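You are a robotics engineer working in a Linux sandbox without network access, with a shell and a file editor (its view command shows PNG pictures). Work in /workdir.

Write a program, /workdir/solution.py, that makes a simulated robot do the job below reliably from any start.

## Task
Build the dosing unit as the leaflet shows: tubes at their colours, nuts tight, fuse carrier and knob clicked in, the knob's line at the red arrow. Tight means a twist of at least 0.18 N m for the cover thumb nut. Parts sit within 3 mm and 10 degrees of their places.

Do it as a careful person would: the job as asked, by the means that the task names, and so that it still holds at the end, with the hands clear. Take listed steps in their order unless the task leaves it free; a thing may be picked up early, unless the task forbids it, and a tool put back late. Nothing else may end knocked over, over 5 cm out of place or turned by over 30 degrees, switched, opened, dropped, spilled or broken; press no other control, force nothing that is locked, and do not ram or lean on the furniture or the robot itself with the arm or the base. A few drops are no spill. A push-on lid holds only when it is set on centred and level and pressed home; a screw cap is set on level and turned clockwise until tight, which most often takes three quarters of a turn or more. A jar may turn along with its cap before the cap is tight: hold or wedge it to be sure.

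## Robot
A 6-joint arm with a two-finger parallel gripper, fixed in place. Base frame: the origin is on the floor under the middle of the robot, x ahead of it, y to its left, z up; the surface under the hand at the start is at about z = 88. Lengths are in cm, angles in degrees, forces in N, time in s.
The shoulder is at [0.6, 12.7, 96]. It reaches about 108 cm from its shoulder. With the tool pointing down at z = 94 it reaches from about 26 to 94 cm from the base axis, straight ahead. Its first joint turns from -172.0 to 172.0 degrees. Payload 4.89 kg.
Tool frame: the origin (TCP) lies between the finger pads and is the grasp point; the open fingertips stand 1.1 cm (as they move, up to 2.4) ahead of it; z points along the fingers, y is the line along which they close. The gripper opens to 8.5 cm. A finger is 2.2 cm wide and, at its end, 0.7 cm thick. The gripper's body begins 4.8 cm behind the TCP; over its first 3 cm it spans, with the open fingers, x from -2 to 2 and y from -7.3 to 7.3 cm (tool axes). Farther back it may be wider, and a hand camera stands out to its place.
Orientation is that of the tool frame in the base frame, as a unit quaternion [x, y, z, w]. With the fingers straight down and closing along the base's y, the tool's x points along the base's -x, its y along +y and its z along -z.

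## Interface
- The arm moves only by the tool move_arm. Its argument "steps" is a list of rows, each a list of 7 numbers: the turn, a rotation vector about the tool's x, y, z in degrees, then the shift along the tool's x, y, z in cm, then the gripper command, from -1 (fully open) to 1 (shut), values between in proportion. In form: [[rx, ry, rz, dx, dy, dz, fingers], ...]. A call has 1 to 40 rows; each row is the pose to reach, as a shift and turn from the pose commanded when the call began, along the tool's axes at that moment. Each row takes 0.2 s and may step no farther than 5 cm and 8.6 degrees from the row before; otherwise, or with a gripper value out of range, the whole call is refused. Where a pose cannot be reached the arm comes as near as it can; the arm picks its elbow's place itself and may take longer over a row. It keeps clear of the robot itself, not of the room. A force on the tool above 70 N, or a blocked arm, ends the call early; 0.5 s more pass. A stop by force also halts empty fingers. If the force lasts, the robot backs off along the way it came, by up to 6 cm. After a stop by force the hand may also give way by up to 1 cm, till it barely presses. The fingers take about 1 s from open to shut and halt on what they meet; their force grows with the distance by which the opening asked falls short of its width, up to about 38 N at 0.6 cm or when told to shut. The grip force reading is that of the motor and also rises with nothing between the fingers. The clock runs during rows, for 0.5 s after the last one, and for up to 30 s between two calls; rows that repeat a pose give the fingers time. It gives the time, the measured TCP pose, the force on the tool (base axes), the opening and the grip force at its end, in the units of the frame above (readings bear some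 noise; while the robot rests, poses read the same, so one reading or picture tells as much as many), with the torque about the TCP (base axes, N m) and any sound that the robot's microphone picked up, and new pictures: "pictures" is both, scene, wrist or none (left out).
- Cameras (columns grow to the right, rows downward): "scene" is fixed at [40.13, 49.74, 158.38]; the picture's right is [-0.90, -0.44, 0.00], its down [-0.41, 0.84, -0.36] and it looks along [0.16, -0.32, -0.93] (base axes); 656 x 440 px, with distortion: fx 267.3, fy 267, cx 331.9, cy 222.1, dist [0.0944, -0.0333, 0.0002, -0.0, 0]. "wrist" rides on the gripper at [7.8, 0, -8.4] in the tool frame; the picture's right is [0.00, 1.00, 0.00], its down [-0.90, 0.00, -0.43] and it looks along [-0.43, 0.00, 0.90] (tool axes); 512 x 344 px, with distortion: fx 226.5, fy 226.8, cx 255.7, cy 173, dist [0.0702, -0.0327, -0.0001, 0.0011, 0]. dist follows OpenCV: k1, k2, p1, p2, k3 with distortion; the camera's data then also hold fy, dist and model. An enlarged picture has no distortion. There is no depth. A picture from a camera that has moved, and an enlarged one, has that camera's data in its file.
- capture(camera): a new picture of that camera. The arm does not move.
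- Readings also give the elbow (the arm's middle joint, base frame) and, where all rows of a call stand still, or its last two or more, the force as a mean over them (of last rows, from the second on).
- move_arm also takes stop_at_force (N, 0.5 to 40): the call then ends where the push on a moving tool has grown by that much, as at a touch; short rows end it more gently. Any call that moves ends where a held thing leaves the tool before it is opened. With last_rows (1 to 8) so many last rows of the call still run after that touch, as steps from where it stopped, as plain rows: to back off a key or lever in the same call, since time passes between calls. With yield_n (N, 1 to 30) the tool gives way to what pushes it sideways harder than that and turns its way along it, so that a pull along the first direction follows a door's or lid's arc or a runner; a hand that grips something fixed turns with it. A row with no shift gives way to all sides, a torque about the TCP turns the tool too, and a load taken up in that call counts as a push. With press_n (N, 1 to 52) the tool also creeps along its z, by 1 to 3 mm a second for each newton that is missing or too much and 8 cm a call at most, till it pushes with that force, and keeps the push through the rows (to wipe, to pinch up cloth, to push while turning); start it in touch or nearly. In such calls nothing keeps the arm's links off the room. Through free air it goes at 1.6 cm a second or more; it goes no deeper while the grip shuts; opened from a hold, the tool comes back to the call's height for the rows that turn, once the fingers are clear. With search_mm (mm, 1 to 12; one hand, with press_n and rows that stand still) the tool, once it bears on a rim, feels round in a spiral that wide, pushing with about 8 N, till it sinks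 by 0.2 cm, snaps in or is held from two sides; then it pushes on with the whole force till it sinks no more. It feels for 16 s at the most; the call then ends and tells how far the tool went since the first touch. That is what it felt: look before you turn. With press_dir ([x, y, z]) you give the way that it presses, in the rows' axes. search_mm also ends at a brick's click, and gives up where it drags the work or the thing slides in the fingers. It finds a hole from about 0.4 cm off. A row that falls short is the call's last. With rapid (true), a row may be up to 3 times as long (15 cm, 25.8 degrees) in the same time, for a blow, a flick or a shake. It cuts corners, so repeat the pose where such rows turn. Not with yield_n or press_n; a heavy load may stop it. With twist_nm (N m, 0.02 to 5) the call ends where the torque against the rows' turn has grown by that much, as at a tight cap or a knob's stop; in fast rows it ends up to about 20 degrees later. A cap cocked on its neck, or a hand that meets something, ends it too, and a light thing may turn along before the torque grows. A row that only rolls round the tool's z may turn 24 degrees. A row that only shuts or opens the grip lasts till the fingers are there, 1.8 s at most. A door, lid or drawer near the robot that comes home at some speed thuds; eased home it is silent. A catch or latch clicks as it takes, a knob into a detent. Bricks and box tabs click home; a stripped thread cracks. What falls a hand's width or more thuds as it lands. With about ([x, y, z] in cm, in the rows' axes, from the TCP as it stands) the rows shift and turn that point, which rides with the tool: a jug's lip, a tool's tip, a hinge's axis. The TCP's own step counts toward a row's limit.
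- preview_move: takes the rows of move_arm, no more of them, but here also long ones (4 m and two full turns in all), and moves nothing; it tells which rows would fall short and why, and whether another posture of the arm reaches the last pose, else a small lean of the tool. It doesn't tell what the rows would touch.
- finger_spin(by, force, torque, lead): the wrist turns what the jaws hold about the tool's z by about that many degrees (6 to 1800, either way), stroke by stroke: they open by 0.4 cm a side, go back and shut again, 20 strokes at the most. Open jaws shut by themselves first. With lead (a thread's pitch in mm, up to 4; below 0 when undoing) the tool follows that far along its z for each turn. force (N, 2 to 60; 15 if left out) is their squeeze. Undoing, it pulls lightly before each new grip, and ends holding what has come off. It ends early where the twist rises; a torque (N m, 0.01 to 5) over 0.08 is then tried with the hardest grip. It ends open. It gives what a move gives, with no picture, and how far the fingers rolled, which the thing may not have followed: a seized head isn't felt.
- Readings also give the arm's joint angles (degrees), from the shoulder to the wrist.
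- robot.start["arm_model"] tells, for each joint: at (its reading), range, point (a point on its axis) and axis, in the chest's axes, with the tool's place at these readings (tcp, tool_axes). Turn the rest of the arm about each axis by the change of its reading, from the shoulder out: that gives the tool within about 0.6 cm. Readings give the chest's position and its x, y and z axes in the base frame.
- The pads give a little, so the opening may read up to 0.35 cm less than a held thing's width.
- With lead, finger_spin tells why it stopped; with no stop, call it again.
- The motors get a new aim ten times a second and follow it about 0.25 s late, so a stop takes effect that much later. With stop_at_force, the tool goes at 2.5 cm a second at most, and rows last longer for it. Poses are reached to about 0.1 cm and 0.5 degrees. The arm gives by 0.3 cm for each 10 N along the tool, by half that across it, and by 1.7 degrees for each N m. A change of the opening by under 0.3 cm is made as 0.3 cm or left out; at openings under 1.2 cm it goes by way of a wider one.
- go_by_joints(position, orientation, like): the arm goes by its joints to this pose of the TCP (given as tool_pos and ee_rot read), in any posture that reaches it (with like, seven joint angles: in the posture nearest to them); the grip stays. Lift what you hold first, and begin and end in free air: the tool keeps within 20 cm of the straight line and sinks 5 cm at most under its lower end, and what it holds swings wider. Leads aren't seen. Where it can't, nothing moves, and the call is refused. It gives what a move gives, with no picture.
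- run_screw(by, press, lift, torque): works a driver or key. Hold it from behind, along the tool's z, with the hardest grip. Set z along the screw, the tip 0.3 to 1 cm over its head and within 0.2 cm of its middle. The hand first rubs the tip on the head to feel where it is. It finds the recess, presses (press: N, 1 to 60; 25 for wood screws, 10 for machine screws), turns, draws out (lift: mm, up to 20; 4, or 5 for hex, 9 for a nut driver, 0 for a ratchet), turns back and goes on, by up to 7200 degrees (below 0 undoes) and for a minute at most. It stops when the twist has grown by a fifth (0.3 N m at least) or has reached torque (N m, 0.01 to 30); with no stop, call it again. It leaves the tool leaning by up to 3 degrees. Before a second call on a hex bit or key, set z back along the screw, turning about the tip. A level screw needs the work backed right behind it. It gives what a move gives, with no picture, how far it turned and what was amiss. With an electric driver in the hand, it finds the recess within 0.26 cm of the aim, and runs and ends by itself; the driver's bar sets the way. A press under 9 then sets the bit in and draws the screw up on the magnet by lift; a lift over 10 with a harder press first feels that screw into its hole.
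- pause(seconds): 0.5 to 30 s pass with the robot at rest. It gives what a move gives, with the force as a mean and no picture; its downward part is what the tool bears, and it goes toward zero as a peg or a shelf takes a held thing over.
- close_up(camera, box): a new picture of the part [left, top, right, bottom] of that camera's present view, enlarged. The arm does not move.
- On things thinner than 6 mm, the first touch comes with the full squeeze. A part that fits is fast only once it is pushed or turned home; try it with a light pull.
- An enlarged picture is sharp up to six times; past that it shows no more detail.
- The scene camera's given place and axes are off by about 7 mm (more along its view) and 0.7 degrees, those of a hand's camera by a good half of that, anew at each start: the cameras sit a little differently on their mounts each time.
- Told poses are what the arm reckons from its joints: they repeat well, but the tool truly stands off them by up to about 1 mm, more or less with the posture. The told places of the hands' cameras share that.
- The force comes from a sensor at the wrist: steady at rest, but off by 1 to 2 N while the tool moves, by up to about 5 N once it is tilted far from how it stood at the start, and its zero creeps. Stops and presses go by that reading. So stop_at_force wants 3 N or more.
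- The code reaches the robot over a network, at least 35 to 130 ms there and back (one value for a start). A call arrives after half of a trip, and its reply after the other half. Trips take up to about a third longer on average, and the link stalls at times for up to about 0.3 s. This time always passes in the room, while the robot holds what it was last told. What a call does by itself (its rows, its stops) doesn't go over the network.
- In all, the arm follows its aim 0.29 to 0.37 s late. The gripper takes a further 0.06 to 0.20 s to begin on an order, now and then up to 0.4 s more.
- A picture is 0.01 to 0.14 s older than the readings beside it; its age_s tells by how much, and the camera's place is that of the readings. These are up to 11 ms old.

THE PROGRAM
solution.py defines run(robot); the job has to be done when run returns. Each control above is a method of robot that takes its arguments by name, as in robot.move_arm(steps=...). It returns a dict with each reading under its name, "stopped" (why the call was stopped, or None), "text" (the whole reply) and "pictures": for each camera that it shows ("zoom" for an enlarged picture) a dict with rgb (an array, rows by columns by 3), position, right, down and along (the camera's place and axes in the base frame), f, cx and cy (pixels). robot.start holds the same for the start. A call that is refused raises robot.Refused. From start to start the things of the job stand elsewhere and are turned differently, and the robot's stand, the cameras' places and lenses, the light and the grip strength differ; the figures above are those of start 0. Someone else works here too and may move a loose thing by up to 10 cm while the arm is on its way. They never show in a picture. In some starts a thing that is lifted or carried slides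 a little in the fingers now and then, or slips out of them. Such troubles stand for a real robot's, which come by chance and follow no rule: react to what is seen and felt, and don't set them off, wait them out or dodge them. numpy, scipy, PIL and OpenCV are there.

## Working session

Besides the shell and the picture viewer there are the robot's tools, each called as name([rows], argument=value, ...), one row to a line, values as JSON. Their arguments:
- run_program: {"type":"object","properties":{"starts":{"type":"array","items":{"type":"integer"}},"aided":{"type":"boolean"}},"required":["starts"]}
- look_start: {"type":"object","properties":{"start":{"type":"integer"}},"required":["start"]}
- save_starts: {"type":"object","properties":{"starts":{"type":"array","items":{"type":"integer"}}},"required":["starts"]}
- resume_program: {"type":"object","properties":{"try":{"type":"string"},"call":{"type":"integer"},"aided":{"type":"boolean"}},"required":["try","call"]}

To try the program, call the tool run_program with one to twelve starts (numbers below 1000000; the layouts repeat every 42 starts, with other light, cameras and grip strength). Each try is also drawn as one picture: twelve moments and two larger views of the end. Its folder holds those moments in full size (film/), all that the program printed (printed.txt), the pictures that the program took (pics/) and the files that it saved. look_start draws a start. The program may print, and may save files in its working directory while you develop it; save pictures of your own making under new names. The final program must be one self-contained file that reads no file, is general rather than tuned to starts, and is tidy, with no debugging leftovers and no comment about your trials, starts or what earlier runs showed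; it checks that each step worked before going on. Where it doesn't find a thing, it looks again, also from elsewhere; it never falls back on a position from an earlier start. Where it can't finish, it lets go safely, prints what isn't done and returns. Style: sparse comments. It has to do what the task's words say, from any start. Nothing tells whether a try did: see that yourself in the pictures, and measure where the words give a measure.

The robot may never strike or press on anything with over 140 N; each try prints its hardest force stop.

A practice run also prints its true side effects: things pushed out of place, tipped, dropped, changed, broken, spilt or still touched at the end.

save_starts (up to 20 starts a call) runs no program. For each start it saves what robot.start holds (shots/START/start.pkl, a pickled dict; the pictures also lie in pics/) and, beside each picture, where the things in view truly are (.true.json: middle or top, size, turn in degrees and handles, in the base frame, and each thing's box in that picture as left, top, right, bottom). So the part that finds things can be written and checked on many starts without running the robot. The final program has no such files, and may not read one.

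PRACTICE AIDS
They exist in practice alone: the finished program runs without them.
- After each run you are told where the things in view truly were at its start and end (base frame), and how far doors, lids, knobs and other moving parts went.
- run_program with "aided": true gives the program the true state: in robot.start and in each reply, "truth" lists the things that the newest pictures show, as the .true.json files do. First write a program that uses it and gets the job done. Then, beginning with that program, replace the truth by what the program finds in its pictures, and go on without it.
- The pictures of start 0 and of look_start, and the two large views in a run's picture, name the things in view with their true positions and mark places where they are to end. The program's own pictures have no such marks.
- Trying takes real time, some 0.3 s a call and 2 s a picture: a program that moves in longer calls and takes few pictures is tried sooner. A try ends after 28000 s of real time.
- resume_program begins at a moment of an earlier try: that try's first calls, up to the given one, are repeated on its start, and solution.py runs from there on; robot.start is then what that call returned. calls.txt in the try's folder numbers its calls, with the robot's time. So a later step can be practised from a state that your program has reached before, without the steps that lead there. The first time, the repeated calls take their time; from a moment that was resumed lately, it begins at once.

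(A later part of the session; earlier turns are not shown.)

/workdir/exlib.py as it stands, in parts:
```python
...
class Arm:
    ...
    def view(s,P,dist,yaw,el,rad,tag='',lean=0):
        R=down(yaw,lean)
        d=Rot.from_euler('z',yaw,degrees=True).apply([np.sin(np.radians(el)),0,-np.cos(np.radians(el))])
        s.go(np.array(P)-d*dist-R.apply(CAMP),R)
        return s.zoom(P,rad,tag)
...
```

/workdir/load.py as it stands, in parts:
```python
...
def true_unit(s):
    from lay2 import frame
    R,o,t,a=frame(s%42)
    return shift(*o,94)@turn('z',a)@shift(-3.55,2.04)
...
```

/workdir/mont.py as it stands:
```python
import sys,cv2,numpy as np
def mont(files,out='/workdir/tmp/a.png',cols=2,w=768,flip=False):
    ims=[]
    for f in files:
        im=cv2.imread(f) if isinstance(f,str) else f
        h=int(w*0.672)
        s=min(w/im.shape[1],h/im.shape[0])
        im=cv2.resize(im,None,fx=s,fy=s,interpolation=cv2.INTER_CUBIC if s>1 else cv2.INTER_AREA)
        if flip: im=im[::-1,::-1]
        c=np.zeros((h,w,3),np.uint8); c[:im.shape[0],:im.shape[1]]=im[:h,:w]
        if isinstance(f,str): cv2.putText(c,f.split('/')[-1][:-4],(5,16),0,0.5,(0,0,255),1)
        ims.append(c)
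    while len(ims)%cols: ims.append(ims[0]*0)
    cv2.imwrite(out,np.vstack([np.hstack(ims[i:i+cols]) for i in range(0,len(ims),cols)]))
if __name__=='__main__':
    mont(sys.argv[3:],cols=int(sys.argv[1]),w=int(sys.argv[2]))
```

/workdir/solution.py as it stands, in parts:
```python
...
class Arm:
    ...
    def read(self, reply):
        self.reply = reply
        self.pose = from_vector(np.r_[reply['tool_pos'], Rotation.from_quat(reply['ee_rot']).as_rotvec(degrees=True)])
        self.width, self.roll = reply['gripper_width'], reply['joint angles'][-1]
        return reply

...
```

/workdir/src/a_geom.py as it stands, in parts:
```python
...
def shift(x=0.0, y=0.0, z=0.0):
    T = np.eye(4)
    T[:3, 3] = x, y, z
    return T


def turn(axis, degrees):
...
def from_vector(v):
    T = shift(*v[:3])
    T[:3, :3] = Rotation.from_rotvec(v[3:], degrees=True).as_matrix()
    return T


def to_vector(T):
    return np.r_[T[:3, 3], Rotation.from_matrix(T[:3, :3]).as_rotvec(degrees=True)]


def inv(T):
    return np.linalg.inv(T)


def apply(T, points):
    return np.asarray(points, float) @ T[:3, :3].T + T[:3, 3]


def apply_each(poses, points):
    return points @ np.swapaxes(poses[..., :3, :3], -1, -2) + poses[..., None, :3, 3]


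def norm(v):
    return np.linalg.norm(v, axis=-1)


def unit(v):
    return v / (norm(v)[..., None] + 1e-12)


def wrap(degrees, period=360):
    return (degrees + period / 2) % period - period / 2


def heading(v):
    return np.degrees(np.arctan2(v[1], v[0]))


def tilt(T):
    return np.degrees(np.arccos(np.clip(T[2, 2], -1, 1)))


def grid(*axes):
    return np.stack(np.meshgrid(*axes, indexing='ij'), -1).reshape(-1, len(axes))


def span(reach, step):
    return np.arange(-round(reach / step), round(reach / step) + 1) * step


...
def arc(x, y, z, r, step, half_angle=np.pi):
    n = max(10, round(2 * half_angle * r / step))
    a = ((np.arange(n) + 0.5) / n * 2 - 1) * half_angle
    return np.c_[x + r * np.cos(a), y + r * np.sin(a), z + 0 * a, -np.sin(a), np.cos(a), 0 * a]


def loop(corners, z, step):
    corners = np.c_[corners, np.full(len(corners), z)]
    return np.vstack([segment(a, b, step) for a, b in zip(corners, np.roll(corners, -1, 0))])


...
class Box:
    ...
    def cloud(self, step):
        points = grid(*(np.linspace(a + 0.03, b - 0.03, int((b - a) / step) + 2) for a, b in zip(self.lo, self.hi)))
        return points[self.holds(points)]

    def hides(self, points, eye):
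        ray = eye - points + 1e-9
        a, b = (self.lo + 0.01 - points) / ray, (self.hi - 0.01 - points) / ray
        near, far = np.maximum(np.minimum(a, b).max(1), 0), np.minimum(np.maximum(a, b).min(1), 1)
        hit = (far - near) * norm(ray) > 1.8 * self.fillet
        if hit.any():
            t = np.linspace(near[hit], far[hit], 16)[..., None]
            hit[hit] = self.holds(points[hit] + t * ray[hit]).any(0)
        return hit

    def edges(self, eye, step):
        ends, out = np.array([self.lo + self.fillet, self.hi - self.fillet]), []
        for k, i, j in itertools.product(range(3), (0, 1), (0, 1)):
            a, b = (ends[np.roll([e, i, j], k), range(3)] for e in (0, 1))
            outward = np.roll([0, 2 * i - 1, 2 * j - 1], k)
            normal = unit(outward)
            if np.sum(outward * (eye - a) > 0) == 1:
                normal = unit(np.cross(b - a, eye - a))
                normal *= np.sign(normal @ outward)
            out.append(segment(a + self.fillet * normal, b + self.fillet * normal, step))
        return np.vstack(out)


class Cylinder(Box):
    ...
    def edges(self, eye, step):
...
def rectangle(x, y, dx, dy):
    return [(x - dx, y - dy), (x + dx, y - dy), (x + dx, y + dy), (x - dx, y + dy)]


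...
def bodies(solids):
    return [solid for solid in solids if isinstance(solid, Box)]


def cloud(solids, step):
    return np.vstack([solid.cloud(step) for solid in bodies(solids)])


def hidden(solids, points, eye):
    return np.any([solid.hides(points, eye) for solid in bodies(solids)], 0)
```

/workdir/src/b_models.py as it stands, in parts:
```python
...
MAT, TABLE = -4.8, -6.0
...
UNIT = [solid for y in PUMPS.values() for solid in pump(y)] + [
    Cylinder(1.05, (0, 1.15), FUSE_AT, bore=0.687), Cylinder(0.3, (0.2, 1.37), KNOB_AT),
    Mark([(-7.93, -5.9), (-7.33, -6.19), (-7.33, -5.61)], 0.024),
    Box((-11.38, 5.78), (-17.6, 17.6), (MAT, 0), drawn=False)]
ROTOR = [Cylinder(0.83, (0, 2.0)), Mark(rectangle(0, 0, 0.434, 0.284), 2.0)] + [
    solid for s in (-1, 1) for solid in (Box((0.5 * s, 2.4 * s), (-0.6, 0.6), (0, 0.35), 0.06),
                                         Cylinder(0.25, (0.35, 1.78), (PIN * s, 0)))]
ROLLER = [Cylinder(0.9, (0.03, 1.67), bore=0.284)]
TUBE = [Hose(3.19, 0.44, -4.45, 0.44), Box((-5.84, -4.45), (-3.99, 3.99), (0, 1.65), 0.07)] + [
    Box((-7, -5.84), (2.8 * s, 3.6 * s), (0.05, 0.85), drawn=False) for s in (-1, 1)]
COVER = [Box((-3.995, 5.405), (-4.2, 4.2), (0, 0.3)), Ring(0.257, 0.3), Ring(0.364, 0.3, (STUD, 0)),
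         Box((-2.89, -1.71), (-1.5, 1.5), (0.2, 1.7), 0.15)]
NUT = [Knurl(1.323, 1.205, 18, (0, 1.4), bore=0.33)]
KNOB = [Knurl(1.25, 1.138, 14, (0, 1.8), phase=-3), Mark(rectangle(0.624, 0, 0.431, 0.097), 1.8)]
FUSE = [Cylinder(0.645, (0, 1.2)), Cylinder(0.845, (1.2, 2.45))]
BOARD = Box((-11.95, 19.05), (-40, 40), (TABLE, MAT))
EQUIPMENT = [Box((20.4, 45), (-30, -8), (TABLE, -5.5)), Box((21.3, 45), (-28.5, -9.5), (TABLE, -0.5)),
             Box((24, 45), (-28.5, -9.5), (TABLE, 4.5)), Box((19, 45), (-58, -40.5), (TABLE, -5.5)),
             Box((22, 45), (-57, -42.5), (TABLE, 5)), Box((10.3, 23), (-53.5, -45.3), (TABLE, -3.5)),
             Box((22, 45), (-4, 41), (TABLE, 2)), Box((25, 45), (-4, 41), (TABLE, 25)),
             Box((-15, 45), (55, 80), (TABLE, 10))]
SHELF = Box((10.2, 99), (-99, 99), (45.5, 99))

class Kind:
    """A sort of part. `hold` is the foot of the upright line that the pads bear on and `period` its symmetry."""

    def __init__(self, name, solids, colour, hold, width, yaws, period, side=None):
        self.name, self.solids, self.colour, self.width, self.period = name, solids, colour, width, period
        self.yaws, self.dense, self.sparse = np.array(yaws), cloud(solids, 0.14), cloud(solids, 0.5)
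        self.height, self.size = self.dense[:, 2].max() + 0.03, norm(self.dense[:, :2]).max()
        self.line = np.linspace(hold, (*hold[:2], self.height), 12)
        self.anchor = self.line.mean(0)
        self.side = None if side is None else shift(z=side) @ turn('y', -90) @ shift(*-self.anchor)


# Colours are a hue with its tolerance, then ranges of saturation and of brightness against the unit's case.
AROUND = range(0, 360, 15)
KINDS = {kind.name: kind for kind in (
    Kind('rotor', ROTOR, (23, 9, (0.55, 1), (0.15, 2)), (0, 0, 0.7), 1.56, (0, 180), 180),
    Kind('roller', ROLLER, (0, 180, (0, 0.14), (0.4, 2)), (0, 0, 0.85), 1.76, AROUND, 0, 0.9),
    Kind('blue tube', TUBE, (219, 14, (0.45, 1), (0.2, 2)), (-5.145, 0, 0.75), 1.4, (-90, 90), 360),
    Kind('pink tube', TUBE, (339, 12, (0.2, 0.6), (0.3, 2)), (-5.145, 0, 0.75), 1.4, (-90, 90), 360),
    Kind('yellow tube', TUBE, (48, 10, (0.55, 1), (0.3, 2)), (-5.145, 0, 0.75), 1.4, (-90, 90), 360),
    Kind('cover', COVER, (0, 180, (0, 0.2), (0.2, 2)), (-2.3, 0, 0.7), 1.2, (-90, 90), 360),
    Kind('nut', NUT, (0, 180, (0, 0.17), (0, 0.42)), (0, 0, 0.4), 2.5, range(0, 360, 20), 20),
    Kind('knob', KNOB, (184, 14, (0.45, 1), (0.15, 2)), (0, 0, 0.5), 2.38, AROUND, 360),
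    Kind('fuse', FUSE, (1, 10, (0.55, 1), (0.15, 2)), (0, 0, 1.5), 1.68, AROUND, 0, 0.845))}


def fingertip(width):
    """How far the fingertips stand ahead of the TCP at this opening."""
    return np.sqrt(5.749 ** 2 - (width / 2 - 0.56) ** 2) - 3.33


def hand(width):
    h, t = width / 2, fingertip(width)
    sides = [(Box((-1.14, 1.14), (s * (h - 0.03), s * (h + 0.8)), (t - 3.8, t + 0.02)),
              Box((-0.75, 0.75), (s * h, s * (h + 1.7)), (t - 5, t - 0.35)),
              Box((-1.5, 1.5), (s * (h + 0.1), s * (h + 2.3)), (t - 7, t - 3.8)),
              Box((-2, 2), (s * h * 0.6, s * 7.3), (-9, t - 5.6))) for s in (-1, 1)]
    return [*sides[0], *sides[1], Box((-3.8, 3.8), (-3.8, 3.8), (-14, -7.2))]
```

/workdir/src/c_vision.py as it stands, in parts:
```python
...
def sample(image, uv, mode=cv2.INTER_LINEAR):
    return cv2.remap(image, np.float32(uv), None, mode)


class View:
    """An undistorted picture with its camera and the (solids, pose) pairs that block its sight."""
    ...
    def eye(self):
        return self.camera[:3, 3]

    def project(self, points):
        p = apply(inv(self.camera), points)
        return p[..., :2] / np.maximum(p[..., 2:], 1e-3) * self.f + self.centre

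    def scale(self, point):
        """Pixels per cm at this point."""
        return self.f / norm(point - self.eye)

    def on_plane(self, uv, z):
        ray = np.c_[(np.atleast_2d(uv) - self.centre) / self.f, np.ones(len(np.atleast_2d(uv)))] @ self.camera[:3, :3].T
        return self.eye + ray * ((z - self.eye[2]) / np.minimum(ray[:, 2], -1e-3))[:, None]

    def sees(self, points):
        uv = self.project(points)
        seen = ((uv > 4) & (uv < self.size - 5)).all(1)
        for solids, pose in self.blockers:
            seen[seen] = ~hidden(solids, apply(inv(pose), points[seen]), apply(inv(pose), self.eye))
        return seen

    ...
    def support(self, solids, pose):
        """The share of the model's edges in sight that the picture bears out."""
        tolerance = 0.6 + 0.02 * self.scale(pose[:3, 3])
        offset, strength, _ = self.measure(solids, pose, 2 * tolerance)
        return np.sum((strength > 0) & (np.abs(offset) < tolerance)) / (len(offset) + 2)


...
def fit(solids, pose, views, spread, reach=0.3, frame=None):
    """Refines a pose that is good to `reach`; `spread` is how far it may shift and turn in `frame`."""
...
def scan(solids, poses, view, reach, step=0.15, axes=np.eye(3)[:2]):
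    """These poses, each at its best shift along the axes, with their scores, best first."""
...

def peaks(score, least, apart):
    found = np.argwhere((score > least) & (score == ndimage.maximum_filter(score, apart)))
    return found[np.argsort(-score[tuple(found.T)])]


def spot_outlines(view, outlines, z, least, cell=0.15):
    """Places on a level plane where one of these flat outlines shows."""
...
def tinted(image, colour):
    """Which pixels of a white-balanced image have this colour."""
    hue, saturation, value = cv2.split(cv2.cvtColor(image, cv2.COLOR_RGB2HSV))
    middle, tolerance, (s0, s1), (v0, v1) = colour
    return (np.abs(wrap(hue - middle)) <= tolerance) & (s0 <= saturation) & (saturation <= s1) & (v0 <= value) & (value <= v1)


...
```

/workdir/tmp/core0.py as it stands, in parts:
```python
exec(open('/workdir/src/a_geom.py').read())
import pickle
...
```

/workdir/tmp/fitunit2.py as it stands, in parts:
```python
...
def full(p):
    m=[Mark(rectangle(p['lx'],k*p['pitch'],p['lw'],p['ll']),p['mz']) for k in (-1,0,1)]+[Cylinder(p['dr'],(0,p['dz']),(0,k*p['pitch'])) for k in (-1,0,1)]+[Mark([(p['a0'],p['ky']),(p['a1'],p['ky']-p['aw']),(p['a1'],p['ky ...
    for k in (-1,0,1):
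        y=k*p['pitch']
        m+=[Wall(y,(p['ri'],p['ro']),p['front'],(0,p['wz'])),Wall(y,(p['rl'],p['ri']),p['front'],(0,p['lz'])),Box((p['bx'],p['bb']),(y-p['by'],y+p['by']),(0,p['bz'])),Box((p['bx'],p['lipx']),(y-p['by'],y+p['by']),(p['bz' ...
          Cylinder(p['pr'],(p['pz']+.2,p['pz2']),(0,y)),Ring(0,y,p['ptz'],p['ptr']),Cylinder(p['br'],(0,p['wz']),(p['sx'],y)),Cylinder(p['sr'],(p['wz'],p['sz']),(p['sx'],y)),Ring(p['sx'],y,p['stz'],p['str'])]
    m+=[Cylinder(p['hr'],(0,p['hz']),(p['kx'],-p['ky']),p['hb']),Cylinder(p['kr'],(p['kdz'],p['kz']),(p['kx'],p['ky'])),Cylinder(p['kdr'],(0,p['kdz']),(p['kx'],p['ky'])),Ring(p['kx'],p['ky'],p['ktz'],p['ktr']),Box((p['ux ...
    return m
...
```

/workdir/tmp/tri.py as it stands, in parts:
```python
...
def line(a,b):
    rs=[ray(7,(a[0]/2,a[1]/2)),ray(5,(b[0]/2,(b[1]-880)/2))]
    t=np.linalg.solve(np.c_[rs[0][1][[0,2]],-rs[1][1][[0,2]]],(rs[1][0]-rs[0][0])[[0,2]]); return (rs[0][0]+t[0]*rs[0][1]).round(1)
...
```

View /workdir/tmp/a.png

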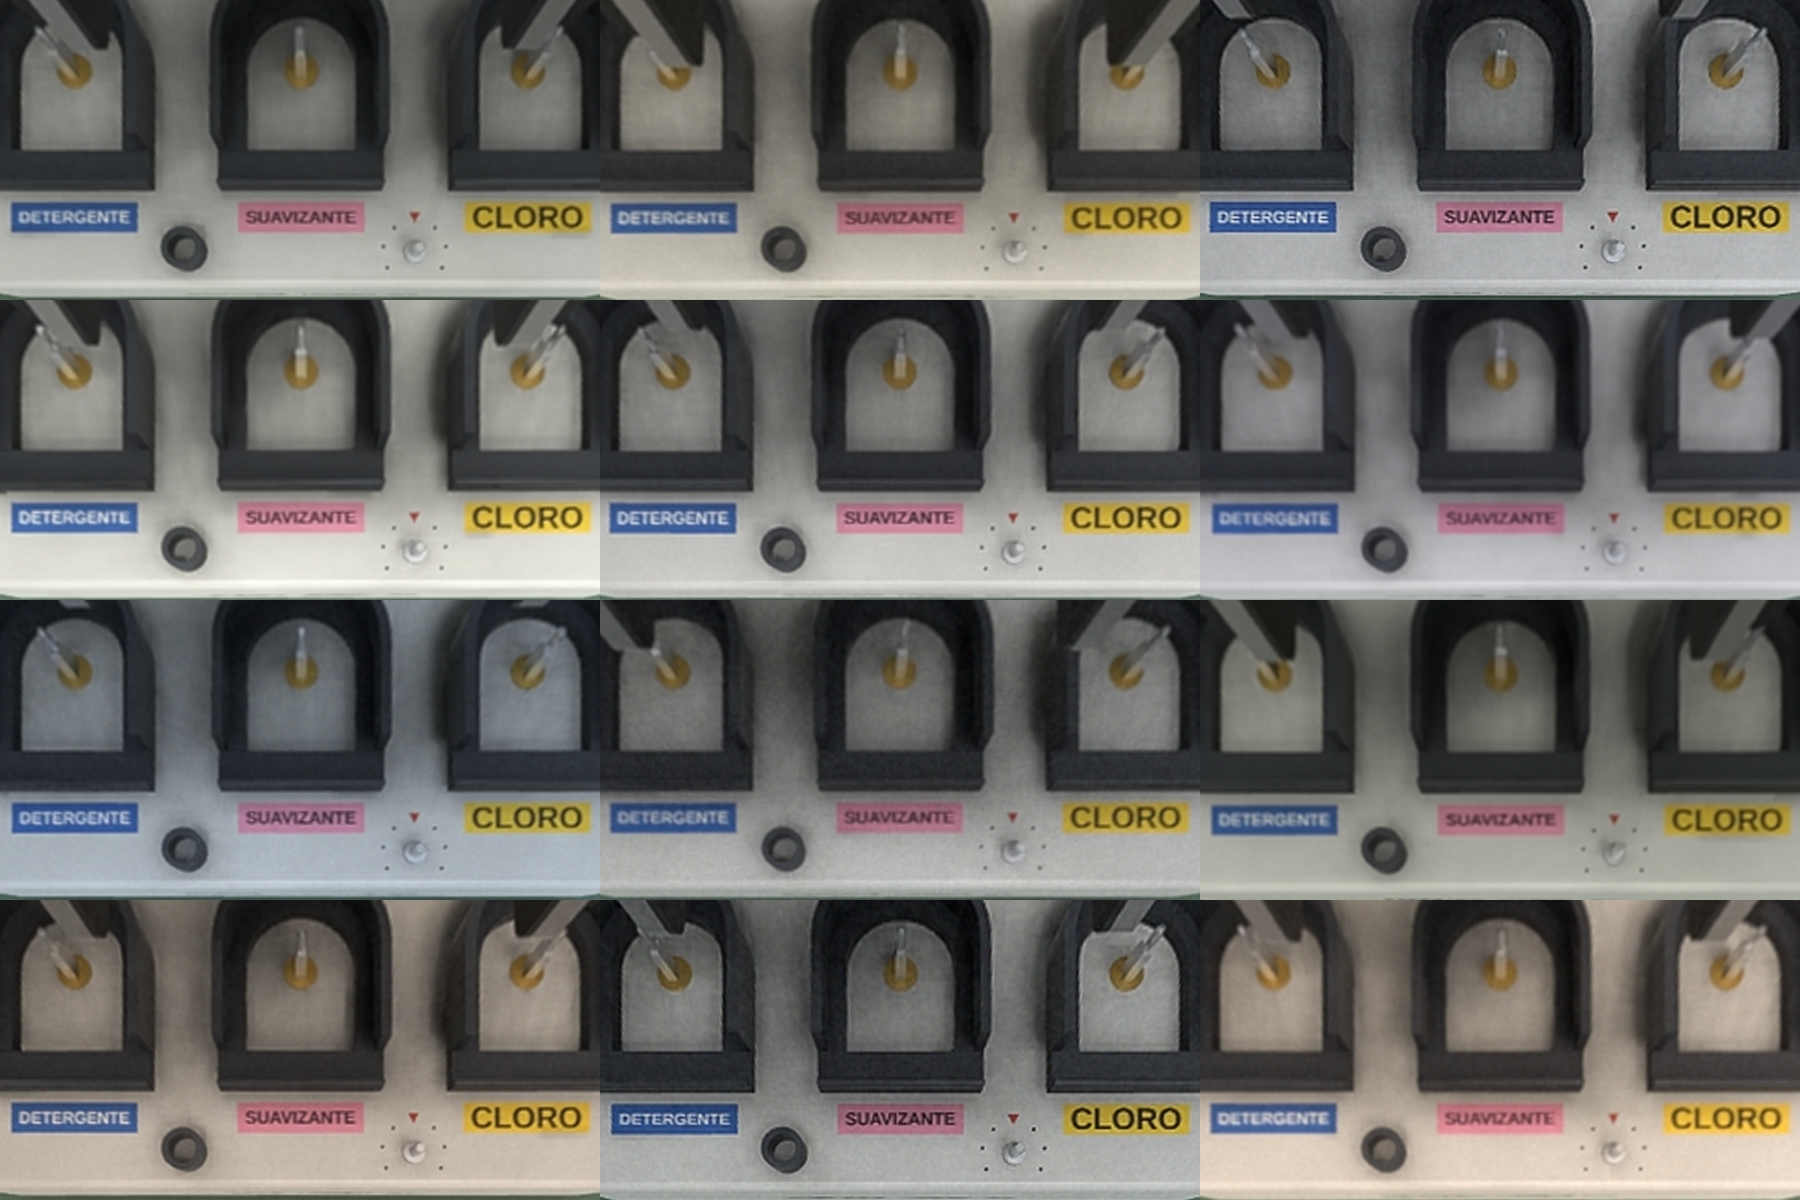

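```bash
cd /workdir && python3 - <<'E'
p='src/a_geom.py'; s=open(p).read()
i=s.index('    def hides(self'); j=s.index('    def edges(self',i)
s=s[:i]+s[j:]
i=s.index('def hidden(')
s=s[:i]+'''def hidden(solids, points, eye):
    """Which points these solids hide from the eye."""
    solids, ray, out = bodies(solids), eye - points + 1e-9, np.zeros(len(points), bool)
    a, b = (np.array([[s.lo + 0.01 for s in solids], [s.hi - 0.01 for s in solids]])[:, :, None] - points) / ray
    near, far = np.maximum(np.minimum(a, b).max(2), 0), np.minimum(np.maximum(a, b).min(2), 1)
    crossed = (far - near) * norm(ray) > [[1.8 * s.fillet] for s in solids]
    for k in np.flatnonzero(crossed.any(1)):
        hit = crossed[k]
        t = np.linspace(near[k, hit], far[k, hit], 16)[..., None]
        out[hit] |= solids[k].holds(points[hit] + t * ray[hit]).any(0)
    return out
'''
s=s.replace('''def tilt(T):
    return np.degrees(np.arccos(np.clip(T[2, 2], -1, 1)))''','''def tilt(T):
    return np.degrees(np.arccos(np.clip(T[..., 2, 2], -1, 1)))


def apart(a, b):
    """The distance and the angle between two poses."""
    return norm(to_vector(inv(a) @ b).reshape(2, 3))''')
open(p,'w').write(s)

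p='src/b_models.py'; s=open(p).read()
i=s.index('class Kind'); j=s.index('def fingertip')
s=s[:i]+'''class Kind:
    """A sort of part.

    The pads bear on an upright line that starts at `hold`, with the tool at one of `yaws`. `looks` are the turns
    at which the part looks different, and `side` is the height of its axis when it lies on its side.
    """

    def __init__(self, name, count, solids, colour, hold, width, yaws, looks, side=None):
        self.name, self.count, self.solids, self.colour, self.width, self.yaws = name, count, solids, colour, width, yaws
        self.dense, self.sparse = cloud(solids, 0.14), cloud(solids, 0.5)
        self.height, self.size = self.dense[:, 2].max() + 0.03, norm(self.dense[:, :2]).max()
        self.line = np.linspace(hold, (*hold[:2], self.height), 12)
        self.anchor = self.line.mean(0)
        self.middle = np.array([0.7, 0, 0.3]) if solids is COVER else self.anchor
        self.flat, self.zoom = self.size > 4, min(self.size + 1.8, 7.5)
        self.rests = [(shift(*-self.middle[:2]), looks)]
        if side:
            self.rests.append((shift(z=side) @ turn('y', -90) @ shift(*-self.middle), range(0, 360, 12)))


# Colours are a hue with its tolerance, then ranges of saturation and of brightness against the unit's case.
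TUBE_COLOURS = {'blue': (219, 14, (0.45, 1), (0.2, 2)), 'pink': (339, 12, (0.2, 0.6), (0.3, 2)),
                'yellow': (48, 10, (0.55, 1), (0.3, 2))}
AROUND, FINELY = range(0, 360, 15), np.arange(84) * 360 / 84
KINDS = {kind.name: kind for kind in (
    *(Kind(name + ' tube', 1, TUBE, colour, (-5.145, 0, 0.75), 1.4, (-90, 90), FINELY)
      for name, colour in TUBE_COLOURS.items()),
    Kind('rotor', 3, ROTOR, (23, 9, (0.55, 1), (0.1, 2)), (0, 0, 0.7), 1.56, (0, 180), range(0, 180, 9)),
    Kind('knob', 1, KNOB, (184, 14, (0.45, 1), (0.1, 2)), (0, 0, 0.5), 2.38, AROUND, FINELY),
    Kind('fuse', 1, FUSE, (1, 10, (0.55, 1), (0.1, 2)), (0, 0, 1.5), 1.68, AROUND, [0], 0.845),
    Kind('cover', 3, COVER, (0, 180, (0, 0.2), (0.1, 2)), (-2.3, 0, 0.7), 1.2, (-90, 90), FINELY),
    Kind('nut', 3, NUT, (0, 180, (0, 0.2), (0, 0.45)), (0, 0, 0.4), 2.5, range(0, 360, 20), range(0, 20, 4)),
    Kind('roller', 6, ROLLER, (0, 180, (0, 0.14), (0.35, 2)), (0, 0, 0.85), 1.76, AROUND, [0], 0.9))}


'''+s[j:]
s+='''

def fingers(width):
    """Points of the pads, with their rounded corners, and of the links behind them."""
    h, t = width / 2, fingertip(width)
    return cloud([Box((-x, x), (s * h, s * (h + y)), (t - 3.5, t - z))
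                  for s in (-1, 1) for x, y, z in ((0.95, 0.72, 0), (1.12, 0.72, 0.15), (0.7, 1.45, 0.4))], 0.55)


BODY = cloud([Cylinder(4.2, (-22, -7.5)), Box((-1.8, 1.8), (-6.5, 6.5), (-8, -4.5)), Box((-1.5, 1.5), (-4, 4), (-4.5, -1.4)),
              Box((4, 9.2), (-1.6, 1.6), (-12, -7)), Box((-5.5, -4), (-2, 2), (-14, -9))], 1.8)
'''
open(p,'w').write(s)

p='src/c_vision.py'; s=open(p).read()
s=s.replace('def peaks(score, least, apart)','def peaks(score, least, spacing)').replace('maximum_filter(score, apart)','maximum_filter(score, spacing)')
open(p,'w').write(s)
E
cat > src/d_arm.py <<'E'
# ---------------------------------------------------------------- the arm

SHOULDER = (6.0, 0.0, 96.0)
OPEN, ROLL_LIMIT = 8.5, 168


def down(position, yaw, lean=0.0):
    """The tool pointing down, leaning towards `yaw`, which is where its camera looks."""
    return shift(*position) @ turn('z', yaw) @ turn('y', 180 - lean)


def posture(poses, shoulder):
    """For tool poses: the arm's spare reach, its last joint's angle, and the middles of its wrist joints."""
    x, z = poses[..., :3, 0], poses[..., :3, 2]
    wrist = poses[..., :3, 3] - 24.2 * z
    out = wrist - shoulder
    swing = np.arctan2(out[..., 1], out[..., 0]) - np.arcsin(13.33 / np.maximum(norm(out[..., :2]), 14))
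    side = np.stack([-np.sin(swing), np.cos(swing), 0 * swing], -1)
    link = unit(np.cross(z, side))
    joints = np.stack([wrist, wrist - 10 * link, wrist - 10 * link - 13.33 * side], -2)
    roll = np.degrees(np.arctan2((np.cross(x, link) * z).sum(-1), -(link * x).sum(-1)))
    return 81.7 - norm(joints[..., 2, :] - shoulder), roll, joints


class Arm:
    """The robot, with all poses in the frame `origin`."""

    def __init__(self, robot):
        self.robot, self.reply, self.asked = robot, robot.start, OPEN
        self.origin, self.mount, self.heard = np.eye(4), np.eye(4), ''
        self.lens = View(robot.capture(camera='wrist')['pictures']['wrist'])
        self.camera = inv(self.pose) @ self.lens.camera

    @property
    def pose(self):
        axes = Rotation.from_quat(self.reply['ee_rot']).as_rotvec(degrees=True)
        return inv(self.origin) @ from_vector(np.r_[self.reply['tool_pos'], axes])

    @property
    def shoulder(self):
        return apply(inv(self.origin), SHOULDER)

    @property
    def width(self):
        return self.reply['gripper_width']

    @property
    def roll(self):
        return self.reply['joint angles'][-1]

    def send(self, steps, width=None, **options):
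        """Runs steps of shift and turn; tells whether nothing stopped them."""
        self.asked = self.asked if width is None else width
        command = float(np.clip(1 - 2 * self.asked / OPEN, -1, 1))
        self.reply = self.robot.move_arm(steps=[[*np.roll(step, 3).tolist(), command] for step in steps], **options)
        self.heard += ' '.join(line for line in self.reply['text'].splitlines() if line.startswith('heard'))
        return not self.reply['stopped']

    def move(self, *goals, width=None, step=4.5, rest=0, **options):
        """Moves in straight lines through the goals; tells whether nothing stopped it."""
        path = [self.pose]
        for goal in goals or path[:]:
            v = to_vector(inv(path[-1]) @ goal)
            n = int(max(norm(v[:3]) / step, norm(v[3:]) / 8)) + 1
            path += [path[-1] @ from_vector(v * (k + 1) / n) for k in range(n)]
        now, later, back = path[1:35], path[35:], inv(self.pose)
        if not self.send([to_vector(back @ pose) for pose in now + now[-1:] * rest], width, **options):
            return False
        if apart(self.pose, now[-1])[0] > 2.5:
            return False
        return not later or self.move(*later, step=step, rest=rest, **options)

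    def spin(self, degrees, width, step=23, lead=0.0, **options):
        """Sets the opening, then rolls about the tool's axis, advancing by `lead` each turn."""
        angles = np.linspace(0, degrees, int(abs(degrees) / step) + 2)
        return self.send([[0, 0, lead * a / 360, 0, 0, a] for a in angles], width, **options)

    def look(self, point=None, radius=None, blockers=()):
        """A picture from the wrist, enlarged about a point if one is given."""
        size = self.lens.size
        box = 0, 0, *size
        if point is not None:
            self.lens.camera = self.pose @ self.camera @ self.mount
            depth = max(apply(inv(self.lens.camera), point)[2], 1)
            half = size * np.clip(radius * self.lens.f / depth / size[1], 1 / 12, 1 / 2)
            middle = np.clip(self.lens.project(point), half, size - half)
            box = *(middle - half), *(middle + half)
        picture = self.robot.close_up(camera='wrist', box=[float(v) for v in box])['pictures']['zoom']
        return View(picture, self.origin, self.mount, [(hand(self.width), self.pose), *blockers])

    def overview(self):
        height, width = self.robot.start['pictures']['scene']['rgb'].shape[:2]
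        return View(self.robot.close_up(camera='scene', box=[0, 0, width, height])['pictures']['zoom'], self.origin)
E
cat > src/e_bench.py <<'E'
# ---------------------------------------------------------------- finding the parts


class Part:
    def __init__(self, kind, pose, support=1.0):
        self.kind, self.pose, self.support = kind, pose, support
        self.at, self.model = apply(pose, kind.middle), (kind.solids, pose)

    def covers(self, point, margin=0.5):
        return norm((apply(self.pose, self.kind.sparse) - point)[:, :2]).min() < margin


def ground(points, margin=0.0):
    xy = points[..., :2]
    return np.where(((xy > BOARD.lo[:2] - margin) & (xy < BOARD.hi[:2] + margin)).all(-1), MAT, TABLE)


def tippings(kind, pose):
    """How a flat part may lie tipped over the board's edge about here."""
    feet, middle = apply(pose, kind.sparse[kind.sparse[:, 2] < 0.6]), apply(pose, kind.sparse.mean(0))
    rows, poses = np.c_[(feet - middle)[:, :2], np.ones(len(feet))], []
    for margin, share in ((0, 0), (0, 0.5), (0.7, 0)):
        floor = ground(feet, margin)
        if np.ptp(floor):
            a, b, z = linprog([*share * rows[floor == TABLE, :2].mean(0), 1], -rows, -floor, bounds=(None, None)).x
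            if 0.02 < np.hypot(a, b) < 0.5:
                slope = from_vector(np.r_[middle[:2], z, np.degrees([b, -a, 0])])
                poses.append(slope @ shift(*-middle[:2], -pose[2, 3]) @ pose)
    return poses


def distinct(scored, count):
    poses = []
    for _, pose in scored:
        if len(poses) < count and all(np.any(apart(pose, other) > (1, 30)) for other in poses):
            poses.append(pose)
    return poses


class Finder:
    def __init__(self, white):
        self.white = white

    def tint(self, kind, view, point):
        ring = view.project(point) + arc(0, 0, 0, 0.55 * view.scale(point), 1)[:, :2]
        return tinted(sample(view.smooth, ring[None]) / self.white, kind.colour).mean()

    def leads(self, kind, view):
        """Points where a part of this kind may be."""
        if kind.name == 'cover':
            plate = np.c_[rectangle(0, 0, 4.7, 4.2), np.zeros(4)]
            outlines = [loop(size * apply(turn('z', yaw), plate)[:, :2], 0, 0.2)
                        for yaw in range(0, 180, 4) for size in (0.955, 1)]
            pixels = [view.project(p) for p in spot_outlines(view, outlines, MAT + 0.3, 0.22)]
        elif kind.name in ('roller', 'nut'):
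            rims = spot_outlines(view, [arc(0, 0, 0, kind.width / 2, 0.1)], MAT + kind.height, 0.25)
            pixels = [view.project(p - (0, 0, 0.4)) for p in rims if self.tint(kind, view, p) > 0.5]
        else:
            mask = np.uint8(tinted(view.smooth / self.white, kind.colour))
            _, _, stats, middles = cv2.connectedComponentsWithStats(mask)
            pixels = [middle for middle, area in zip(middles[1:], stats[1:, cv2.CC_STAT_AREA])
                      if area > (4 if kind.flat else 0.7) * view.scale(view.on_plane(middle, MAT)) ** 2]
        rise = kind.middle[2]
        return [view.on_plane(pixel, ground(view.on_plane(pixel, MAT + rise)) + rise) for pixel in pixels]

    def examine(self, kind, view, lead):
        """The part of this kind that best explains the picture about a lead, if any does."""
        pixel, found = view.project(lead), []
        for floor, (rest, yaws) in itertools.product((MAT, TABLE), kind.rests):
            at = view.on_plane(pixel, floor + apply(rest, kind.middle)[2])
            if floor not in (ground(at, -1), ground(at, 1)):
                continue
            poses = [shift(*at[:2], floor) @ turn('z', yaw) @ rest for yaw in yaws]
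            if kind.flat:
                found += self.fit_flat(kind, view, distinct(scan(kind.solids, poses, view, 1.5, 0.3), 4))
                continue
            for pose in distinct(scan(kind.solids, poses, view, 1.05), 2):
                pose = fit(kind.solids, pose, [view], [0.3, 0.3, 0.02, 0.1, 0.1, 10], frame=pose @ inv(rest))
                if floor in (ground(apply(pose, kind.middle), margin) for margin in (-0.6, 0.6)):
                    found.append(pose)
        parts = [Part(kind, pose, view.support(kind.solids, pose)) for pose in found
                 if self.tint(kind, view, apply(pose, kind.anchor)) > 0.5]
        return max(parts, key=lambda part: part.support, default=None)

    @staticmethod
    def fit_flat(kind, view, level):
        poses = []
        for pose in level:
            for rest in [pose] + tippings(kind, pose):
                seen = view.on_plane(view.project(pose[:3, 3]), rest[2, 3])
                poses += [shift(*seen - rest[:3, 3]) @ rest @ turn('z', yaw) for yaw in (-3, 0, 3)]
        poses = distinct(scan(kind.solids, poses, view, 0.6, 0.2), 2) if poses else []
        for reach in (0.5, 0.25):
            poses = [fit(kind.solids, pose, [view], [0.3, 0.3, 0.2, 2, 2, 3], reach) for pose in poses]
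        return poses
E
python3 - <<'E'
p='/workdir/src/c_vision.py'; s=open(p).read()
i=s.index('    def on_plane'); j=s.index('    def sees')
s=s[:i]+'''    def on_plane(self, pixel, z):
        ray = self.camera[:3, :3] @ np.r_[(pixel - self.centre) / self.f, 1]
        return self.eye + ray * (z - self.eye[2]) / min(ray[2], -1e-3)

'''+s[j:]
s=s.replace("[:10]]","[:25]]")
open(p,'w').write(s)
E
cat > src/f_plan.py <<'E'
# ---------------------------------------------------------------- choosing grips and routes

APPROACH_GAP, RELEASE_GAP, STANDOFF = 1.0, 0.6, 4.0


class Relief:
    """Height maps of all that stands on the bench, for keeping the hand clear of it."""
    CELL, CORNER, SHAPE = 0.15, np.array([-60, -80]), np.array([700, 1060])
    fixed = None

    def __init__(self, parts, shoulder):
        if Relief.fixed is None:
            Relief.fixed = np.full(self.SHAPE, TABLE, np.float32)
            for solid in [BOARD, *EQUIPMENT, *bodies(UNIT)]:
                top = grid(*(np.arange(a + 0.03, b, 0.1) for a, b in zip(solid.lo[:2], solid.hi[:2])), [solid.hi[2]])
                self.stamp(Relief.fixed, top[solid.holds(top)])
        self.near, self.shoulder = Relief.fixed.copy(), shoulder
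        for part in parts:
            self.stamp(self.near, apply(part.pose, part.kind.dense))
        self.close, self.wide = (cv2.dilate(self.near, cv2.getStructuringElement(cv2.MORPH_ELLIPSE, (n, n))) for n in (5, 15))

    def cells(self, points):
        index = np.clip(np.int32((points[..., :2] - self.CORNER) / self.CELL), 0, self.SHAPE - 1)
        return index[..., 0], index[..., 1]

    def stamp(self, heights, points):
        np.maximum.at(heights, self.cells(points), points[:, 2])

    def above(self, heights, points):
        return points[..., 2] - heights[self.cells(points)]

    def reachable(self, poses, slack=0.0):
        spare, roll, joints = posture(poses, self.shoulder)
        out = joints[..., 0, :2] - self.shoulder[:2]
        shelf = norm(joints - np.clip(joints, SHELF.lo, SHELF.hi)).min(-1)
        sideways = np.abs((poses[..., :3, 2] * unit(joints[..., 1, :] - joints[..., 2, :])).sum(-1))
        return ((spare > 1 - slack) & (np.abs(roll) < ROLL_LIMIT + 5 * slack) & (norm(out) > 27 - slack) & (shelf > 8 - slack)
                & (sideways < 0.8 + slack / 10) & ((poses[..., :2, 2] * unit(out)).sum(-1) > -0.6 - slack / 10))

    def cost(self, poses, width):
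        """How awkward these tool poses are; infinite where the arm can't take them."""
        lean, cost = 180 - tilt(poses), np.full(len(poses), np.inf)
        ok = (lean < 78) & (np.abs(poses[:, 2, 1]) < 0.45)
        ok[ok] = self.reachable(poses[ok]) & self.reachable(shift(z=STANDOFF) @ poses[ok])
        body = self.above(self.wide, apply_each(poses[ok], BODY)).min(1)
        ok[ok] = body > 0.5
        points = apply_each(poses[ok], fingers(width))
        near, close, wide = (self.above(heights, points) for heights in (self.near, self.close, self.wide))
        cost[ok] = (np.where(near.min(1) > 0.12, 0, np.inf) + 8 * np.maximum(0.3 - near.min(1), 0) + 1.5 * (close < 0).any(1)
                    + 8 * (wide < 0).mean(1) + np.maximum(2 - body[body > 0.5], 0)
                    + lean[ok] / 20 + 5 * np.abs(poses[ok, 2, 1]))
        return cost

    def obscured(self, poses, point):
        """Whether something stands between the hand's camera and a point."""
        rays = point + np.linspace(0.1, 1, 30)[:, None] * (apply_each(poses, np.array([LENS])) - point)
        return (self.above(self.wide, rays) < 0).any(1)

    def route(self, start, goal, load, margin=1.5):
        """The lowest clear way up, across and down, turning the way that the wrist allows."""
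        swing, ways = wrap(heading(goal[:, 1]) - heading(start[:, 1])), []
        rest = to_vector(inv(start) @ turn('z', -swing) @ goal) * [0, 0, 0, 1, 1, 1]
        lowest = min(start[2, 3], goal[2, 3])
        for height, yaw in itertools.product(np.arange(lowest, max(lowest + 1, 15)), (swing, swing - np.copysign(360, swing))):
            count = int(max(apart(start, goal)[0] / 4, (abs(yaw) + norm(rest)) / 7.5)) + 1
            path = np.array([turn('z', t * yaw) @ start @ from_vector(t * rest) for t in np.linspace(0, 1, 3 * count + 1)])
            path[:, :3, 3] = np.linspace(*(np.maximum(T[:3, 3], (-np.inf, -np.inf, height)) for T in (start, goal)), len(path))
            for _ in range(3):
                spare, roll, joints = posture(path, self.shoulder)
                out = joints[:, 0, :2] - self.shoulder[:2]
                path[:, :2, 3] += (np.minimum(spare - 0.8, 0) + np.maximum(27 - norm(out), 0))[:, None] * unit(out)
            if np.abs(np.diff(roll)).max() < 90:
                room = self.above(self.wide, apply_each(path, np.vstack([BODY, load]))).min(1)
                ends = self.above(self.wide, apply_each(np.array([start, goal]), np.vstack([BODY, load]))).min()
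                if count == 1 and room.min() > ends - 0.3:
                    return [goal]
                ways.append((min(room.min(), margin) - 3 * (not self.reachable(path, 1).all()), path[::3]))
                if ways[-1][0] >= margin:
                    break
        path = max(ways, key=lambda way: way[0])[1]
        return [path[0], *path, path[-1], goal]


def grips(kind, leans):
    """Ways to hold a part about its anchor at yaw 0, with a cost that grows as the pads cover less of it."""
    found = []
    for lean in leans:
        for aside, deep in itertools.product(span(0.6 if lean else 0, 0.3), np.arange(0.15, 0.9, 0.15)):
            tips = down((0, 0, 0), 0, lean) @ shift(aside, 0, deep)
            x, _, z = apply(inv(tips), kind.line - kind.anchor).T
            share = np.mean((np.abs(x) < 0.95) & (z < -0.05))
            if share > 0.45:
                found.append((5 * (1 - share) + abs(aside) + 0.3 * deep, tips @ shift(z=-fingertip(kind.width))))
    return found


def plan(relief, part, goals, leans, tool):
    """The cheapest grip that takes the part from where it is to one of the goals: (cost, grip, goal)."""
    kind, goals, best = part.kind, np.array(goals), (np.inf, None, None)
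    about = np.array([shift(*kind.anchor) @ turn('z', yaw) for yaw in kind.yaws])
    for weakness, grip in grips(kind, leans):
        holds = about @ grip
        picks = part.pose @ holds
        costs = weakness + relief.cost(picks, kind.width + APPROACH_GAP) + 0.3 * (1 - picks[:, :3, 1] @ tool[:3, 1])
        costs += 2 * relief.obscured(shift(z=STANDOFF) @ picks, apply(part.pose, kind.anchor))
        for k in np.argsort(costs)[:1 if len(goals) > 12 else None]:
            if costs[k] < best[0]:
                places = goals @ holds[k]
                rolls = posture(np.array([picks[k], *places]), relief.shoulder)[1]
                totals = costs[k] + relief.cost(places, kind.width + RELEASE_GAP) + np.abs(rolls[1:] - rolls[0]) / 600
                if totals.min() < best[0]:
                    best = totals.min(), holds[k], goals[totals.argmin()]
    return best
E
python3 - <<'E'
p='/workdir/src/b_models.py'; s=open(p).read()
s=s.replace("BODY = cloud(","LENS = (7.7, 0, -8.5)\nBODY = cloud(")
open(p,'w').write(s)
E
cat > tmp/t.py <<'E'
exec(open('/workdir/load.py').read())
print(len(BODY),len(fingers(2)),[(k.name,len(k.dense),len(k.sparse),round(k.size,1)) for k in KINDS.values()])
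t=time.time(); R=Relief([],np.array([-64,0,2])); print(time.time()-t)
t=time.time(); R=Relief([],np.array([-64,0,2])); print(time.time()-t)
import json
for x in json.load(open('shots/39/pics/000_scene.true.json'))['things']: print(x['name'],x['centre'],x['yaw'],x['tilt'])
print(to_vector(true_unit(39)))
E
python3 tmp/t.py
```

```text
402 752 [('blue tube', 13603, 462, np.float64(7.8)), ('pink tube', 13603, 462, np.float64(7.8)), ('yellow tube', 13603, 462, np.float64(7.8)), ('rotor', 3280, 168, np.float64(2.4)), ('knob', 3640, 140, np.float64(1.2)), ('fuse', 2200, 64, np.float64(0.8)), ('cover', 19872, 880, np.float64(6.8)), ('nut', 2860, 112, np.float64(1.3)), ('roller', 1612, 60, np.float64(0.9))]
0.11877727508544922
0.011867284774780273
pump rotor [89.8, 13.7, 90.2] 79.0 0
pump roller [70.5, 13.0, 90.0] -142.0 0
pump roller [95.3, 15.5, 90.0] 84.0 0
detergent tube cartridge [93.0, 26.1, 90.0] -180.0 0
pump cover [64.0, -38.2, 89.7] 40.0 8
pump rotor [88.6, 8.2, 90.2] 142.0 0
pump roller [82.7, 16.6, 90.0] 147.0 0
softener tube cartridge [61.9, 19.4, 89.3] 9.0 9
pump cover [78.1, -43.1, 90.0] 114.0 0
pump rotor [87.9, -24.9, 90.2] -174.0 0
pump roller [91.4, -0.6, 90.0] -127.0 0
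pump roller [87.0, 18.4, 90.0] -171.0 0
bleach tube cartridge [82.0, 26.1, 90.0] -180.0 0
pump cover [92.3, -40.8, 90.0] 0.0 0
cover thumb nut [82.5, -30.8, 89.9] -90.0 0
cover thumb nut [88.3, -30.8, 89.9] -90.0 0
[78.45 -7.96 94.    0.    0.    0.  ]
```

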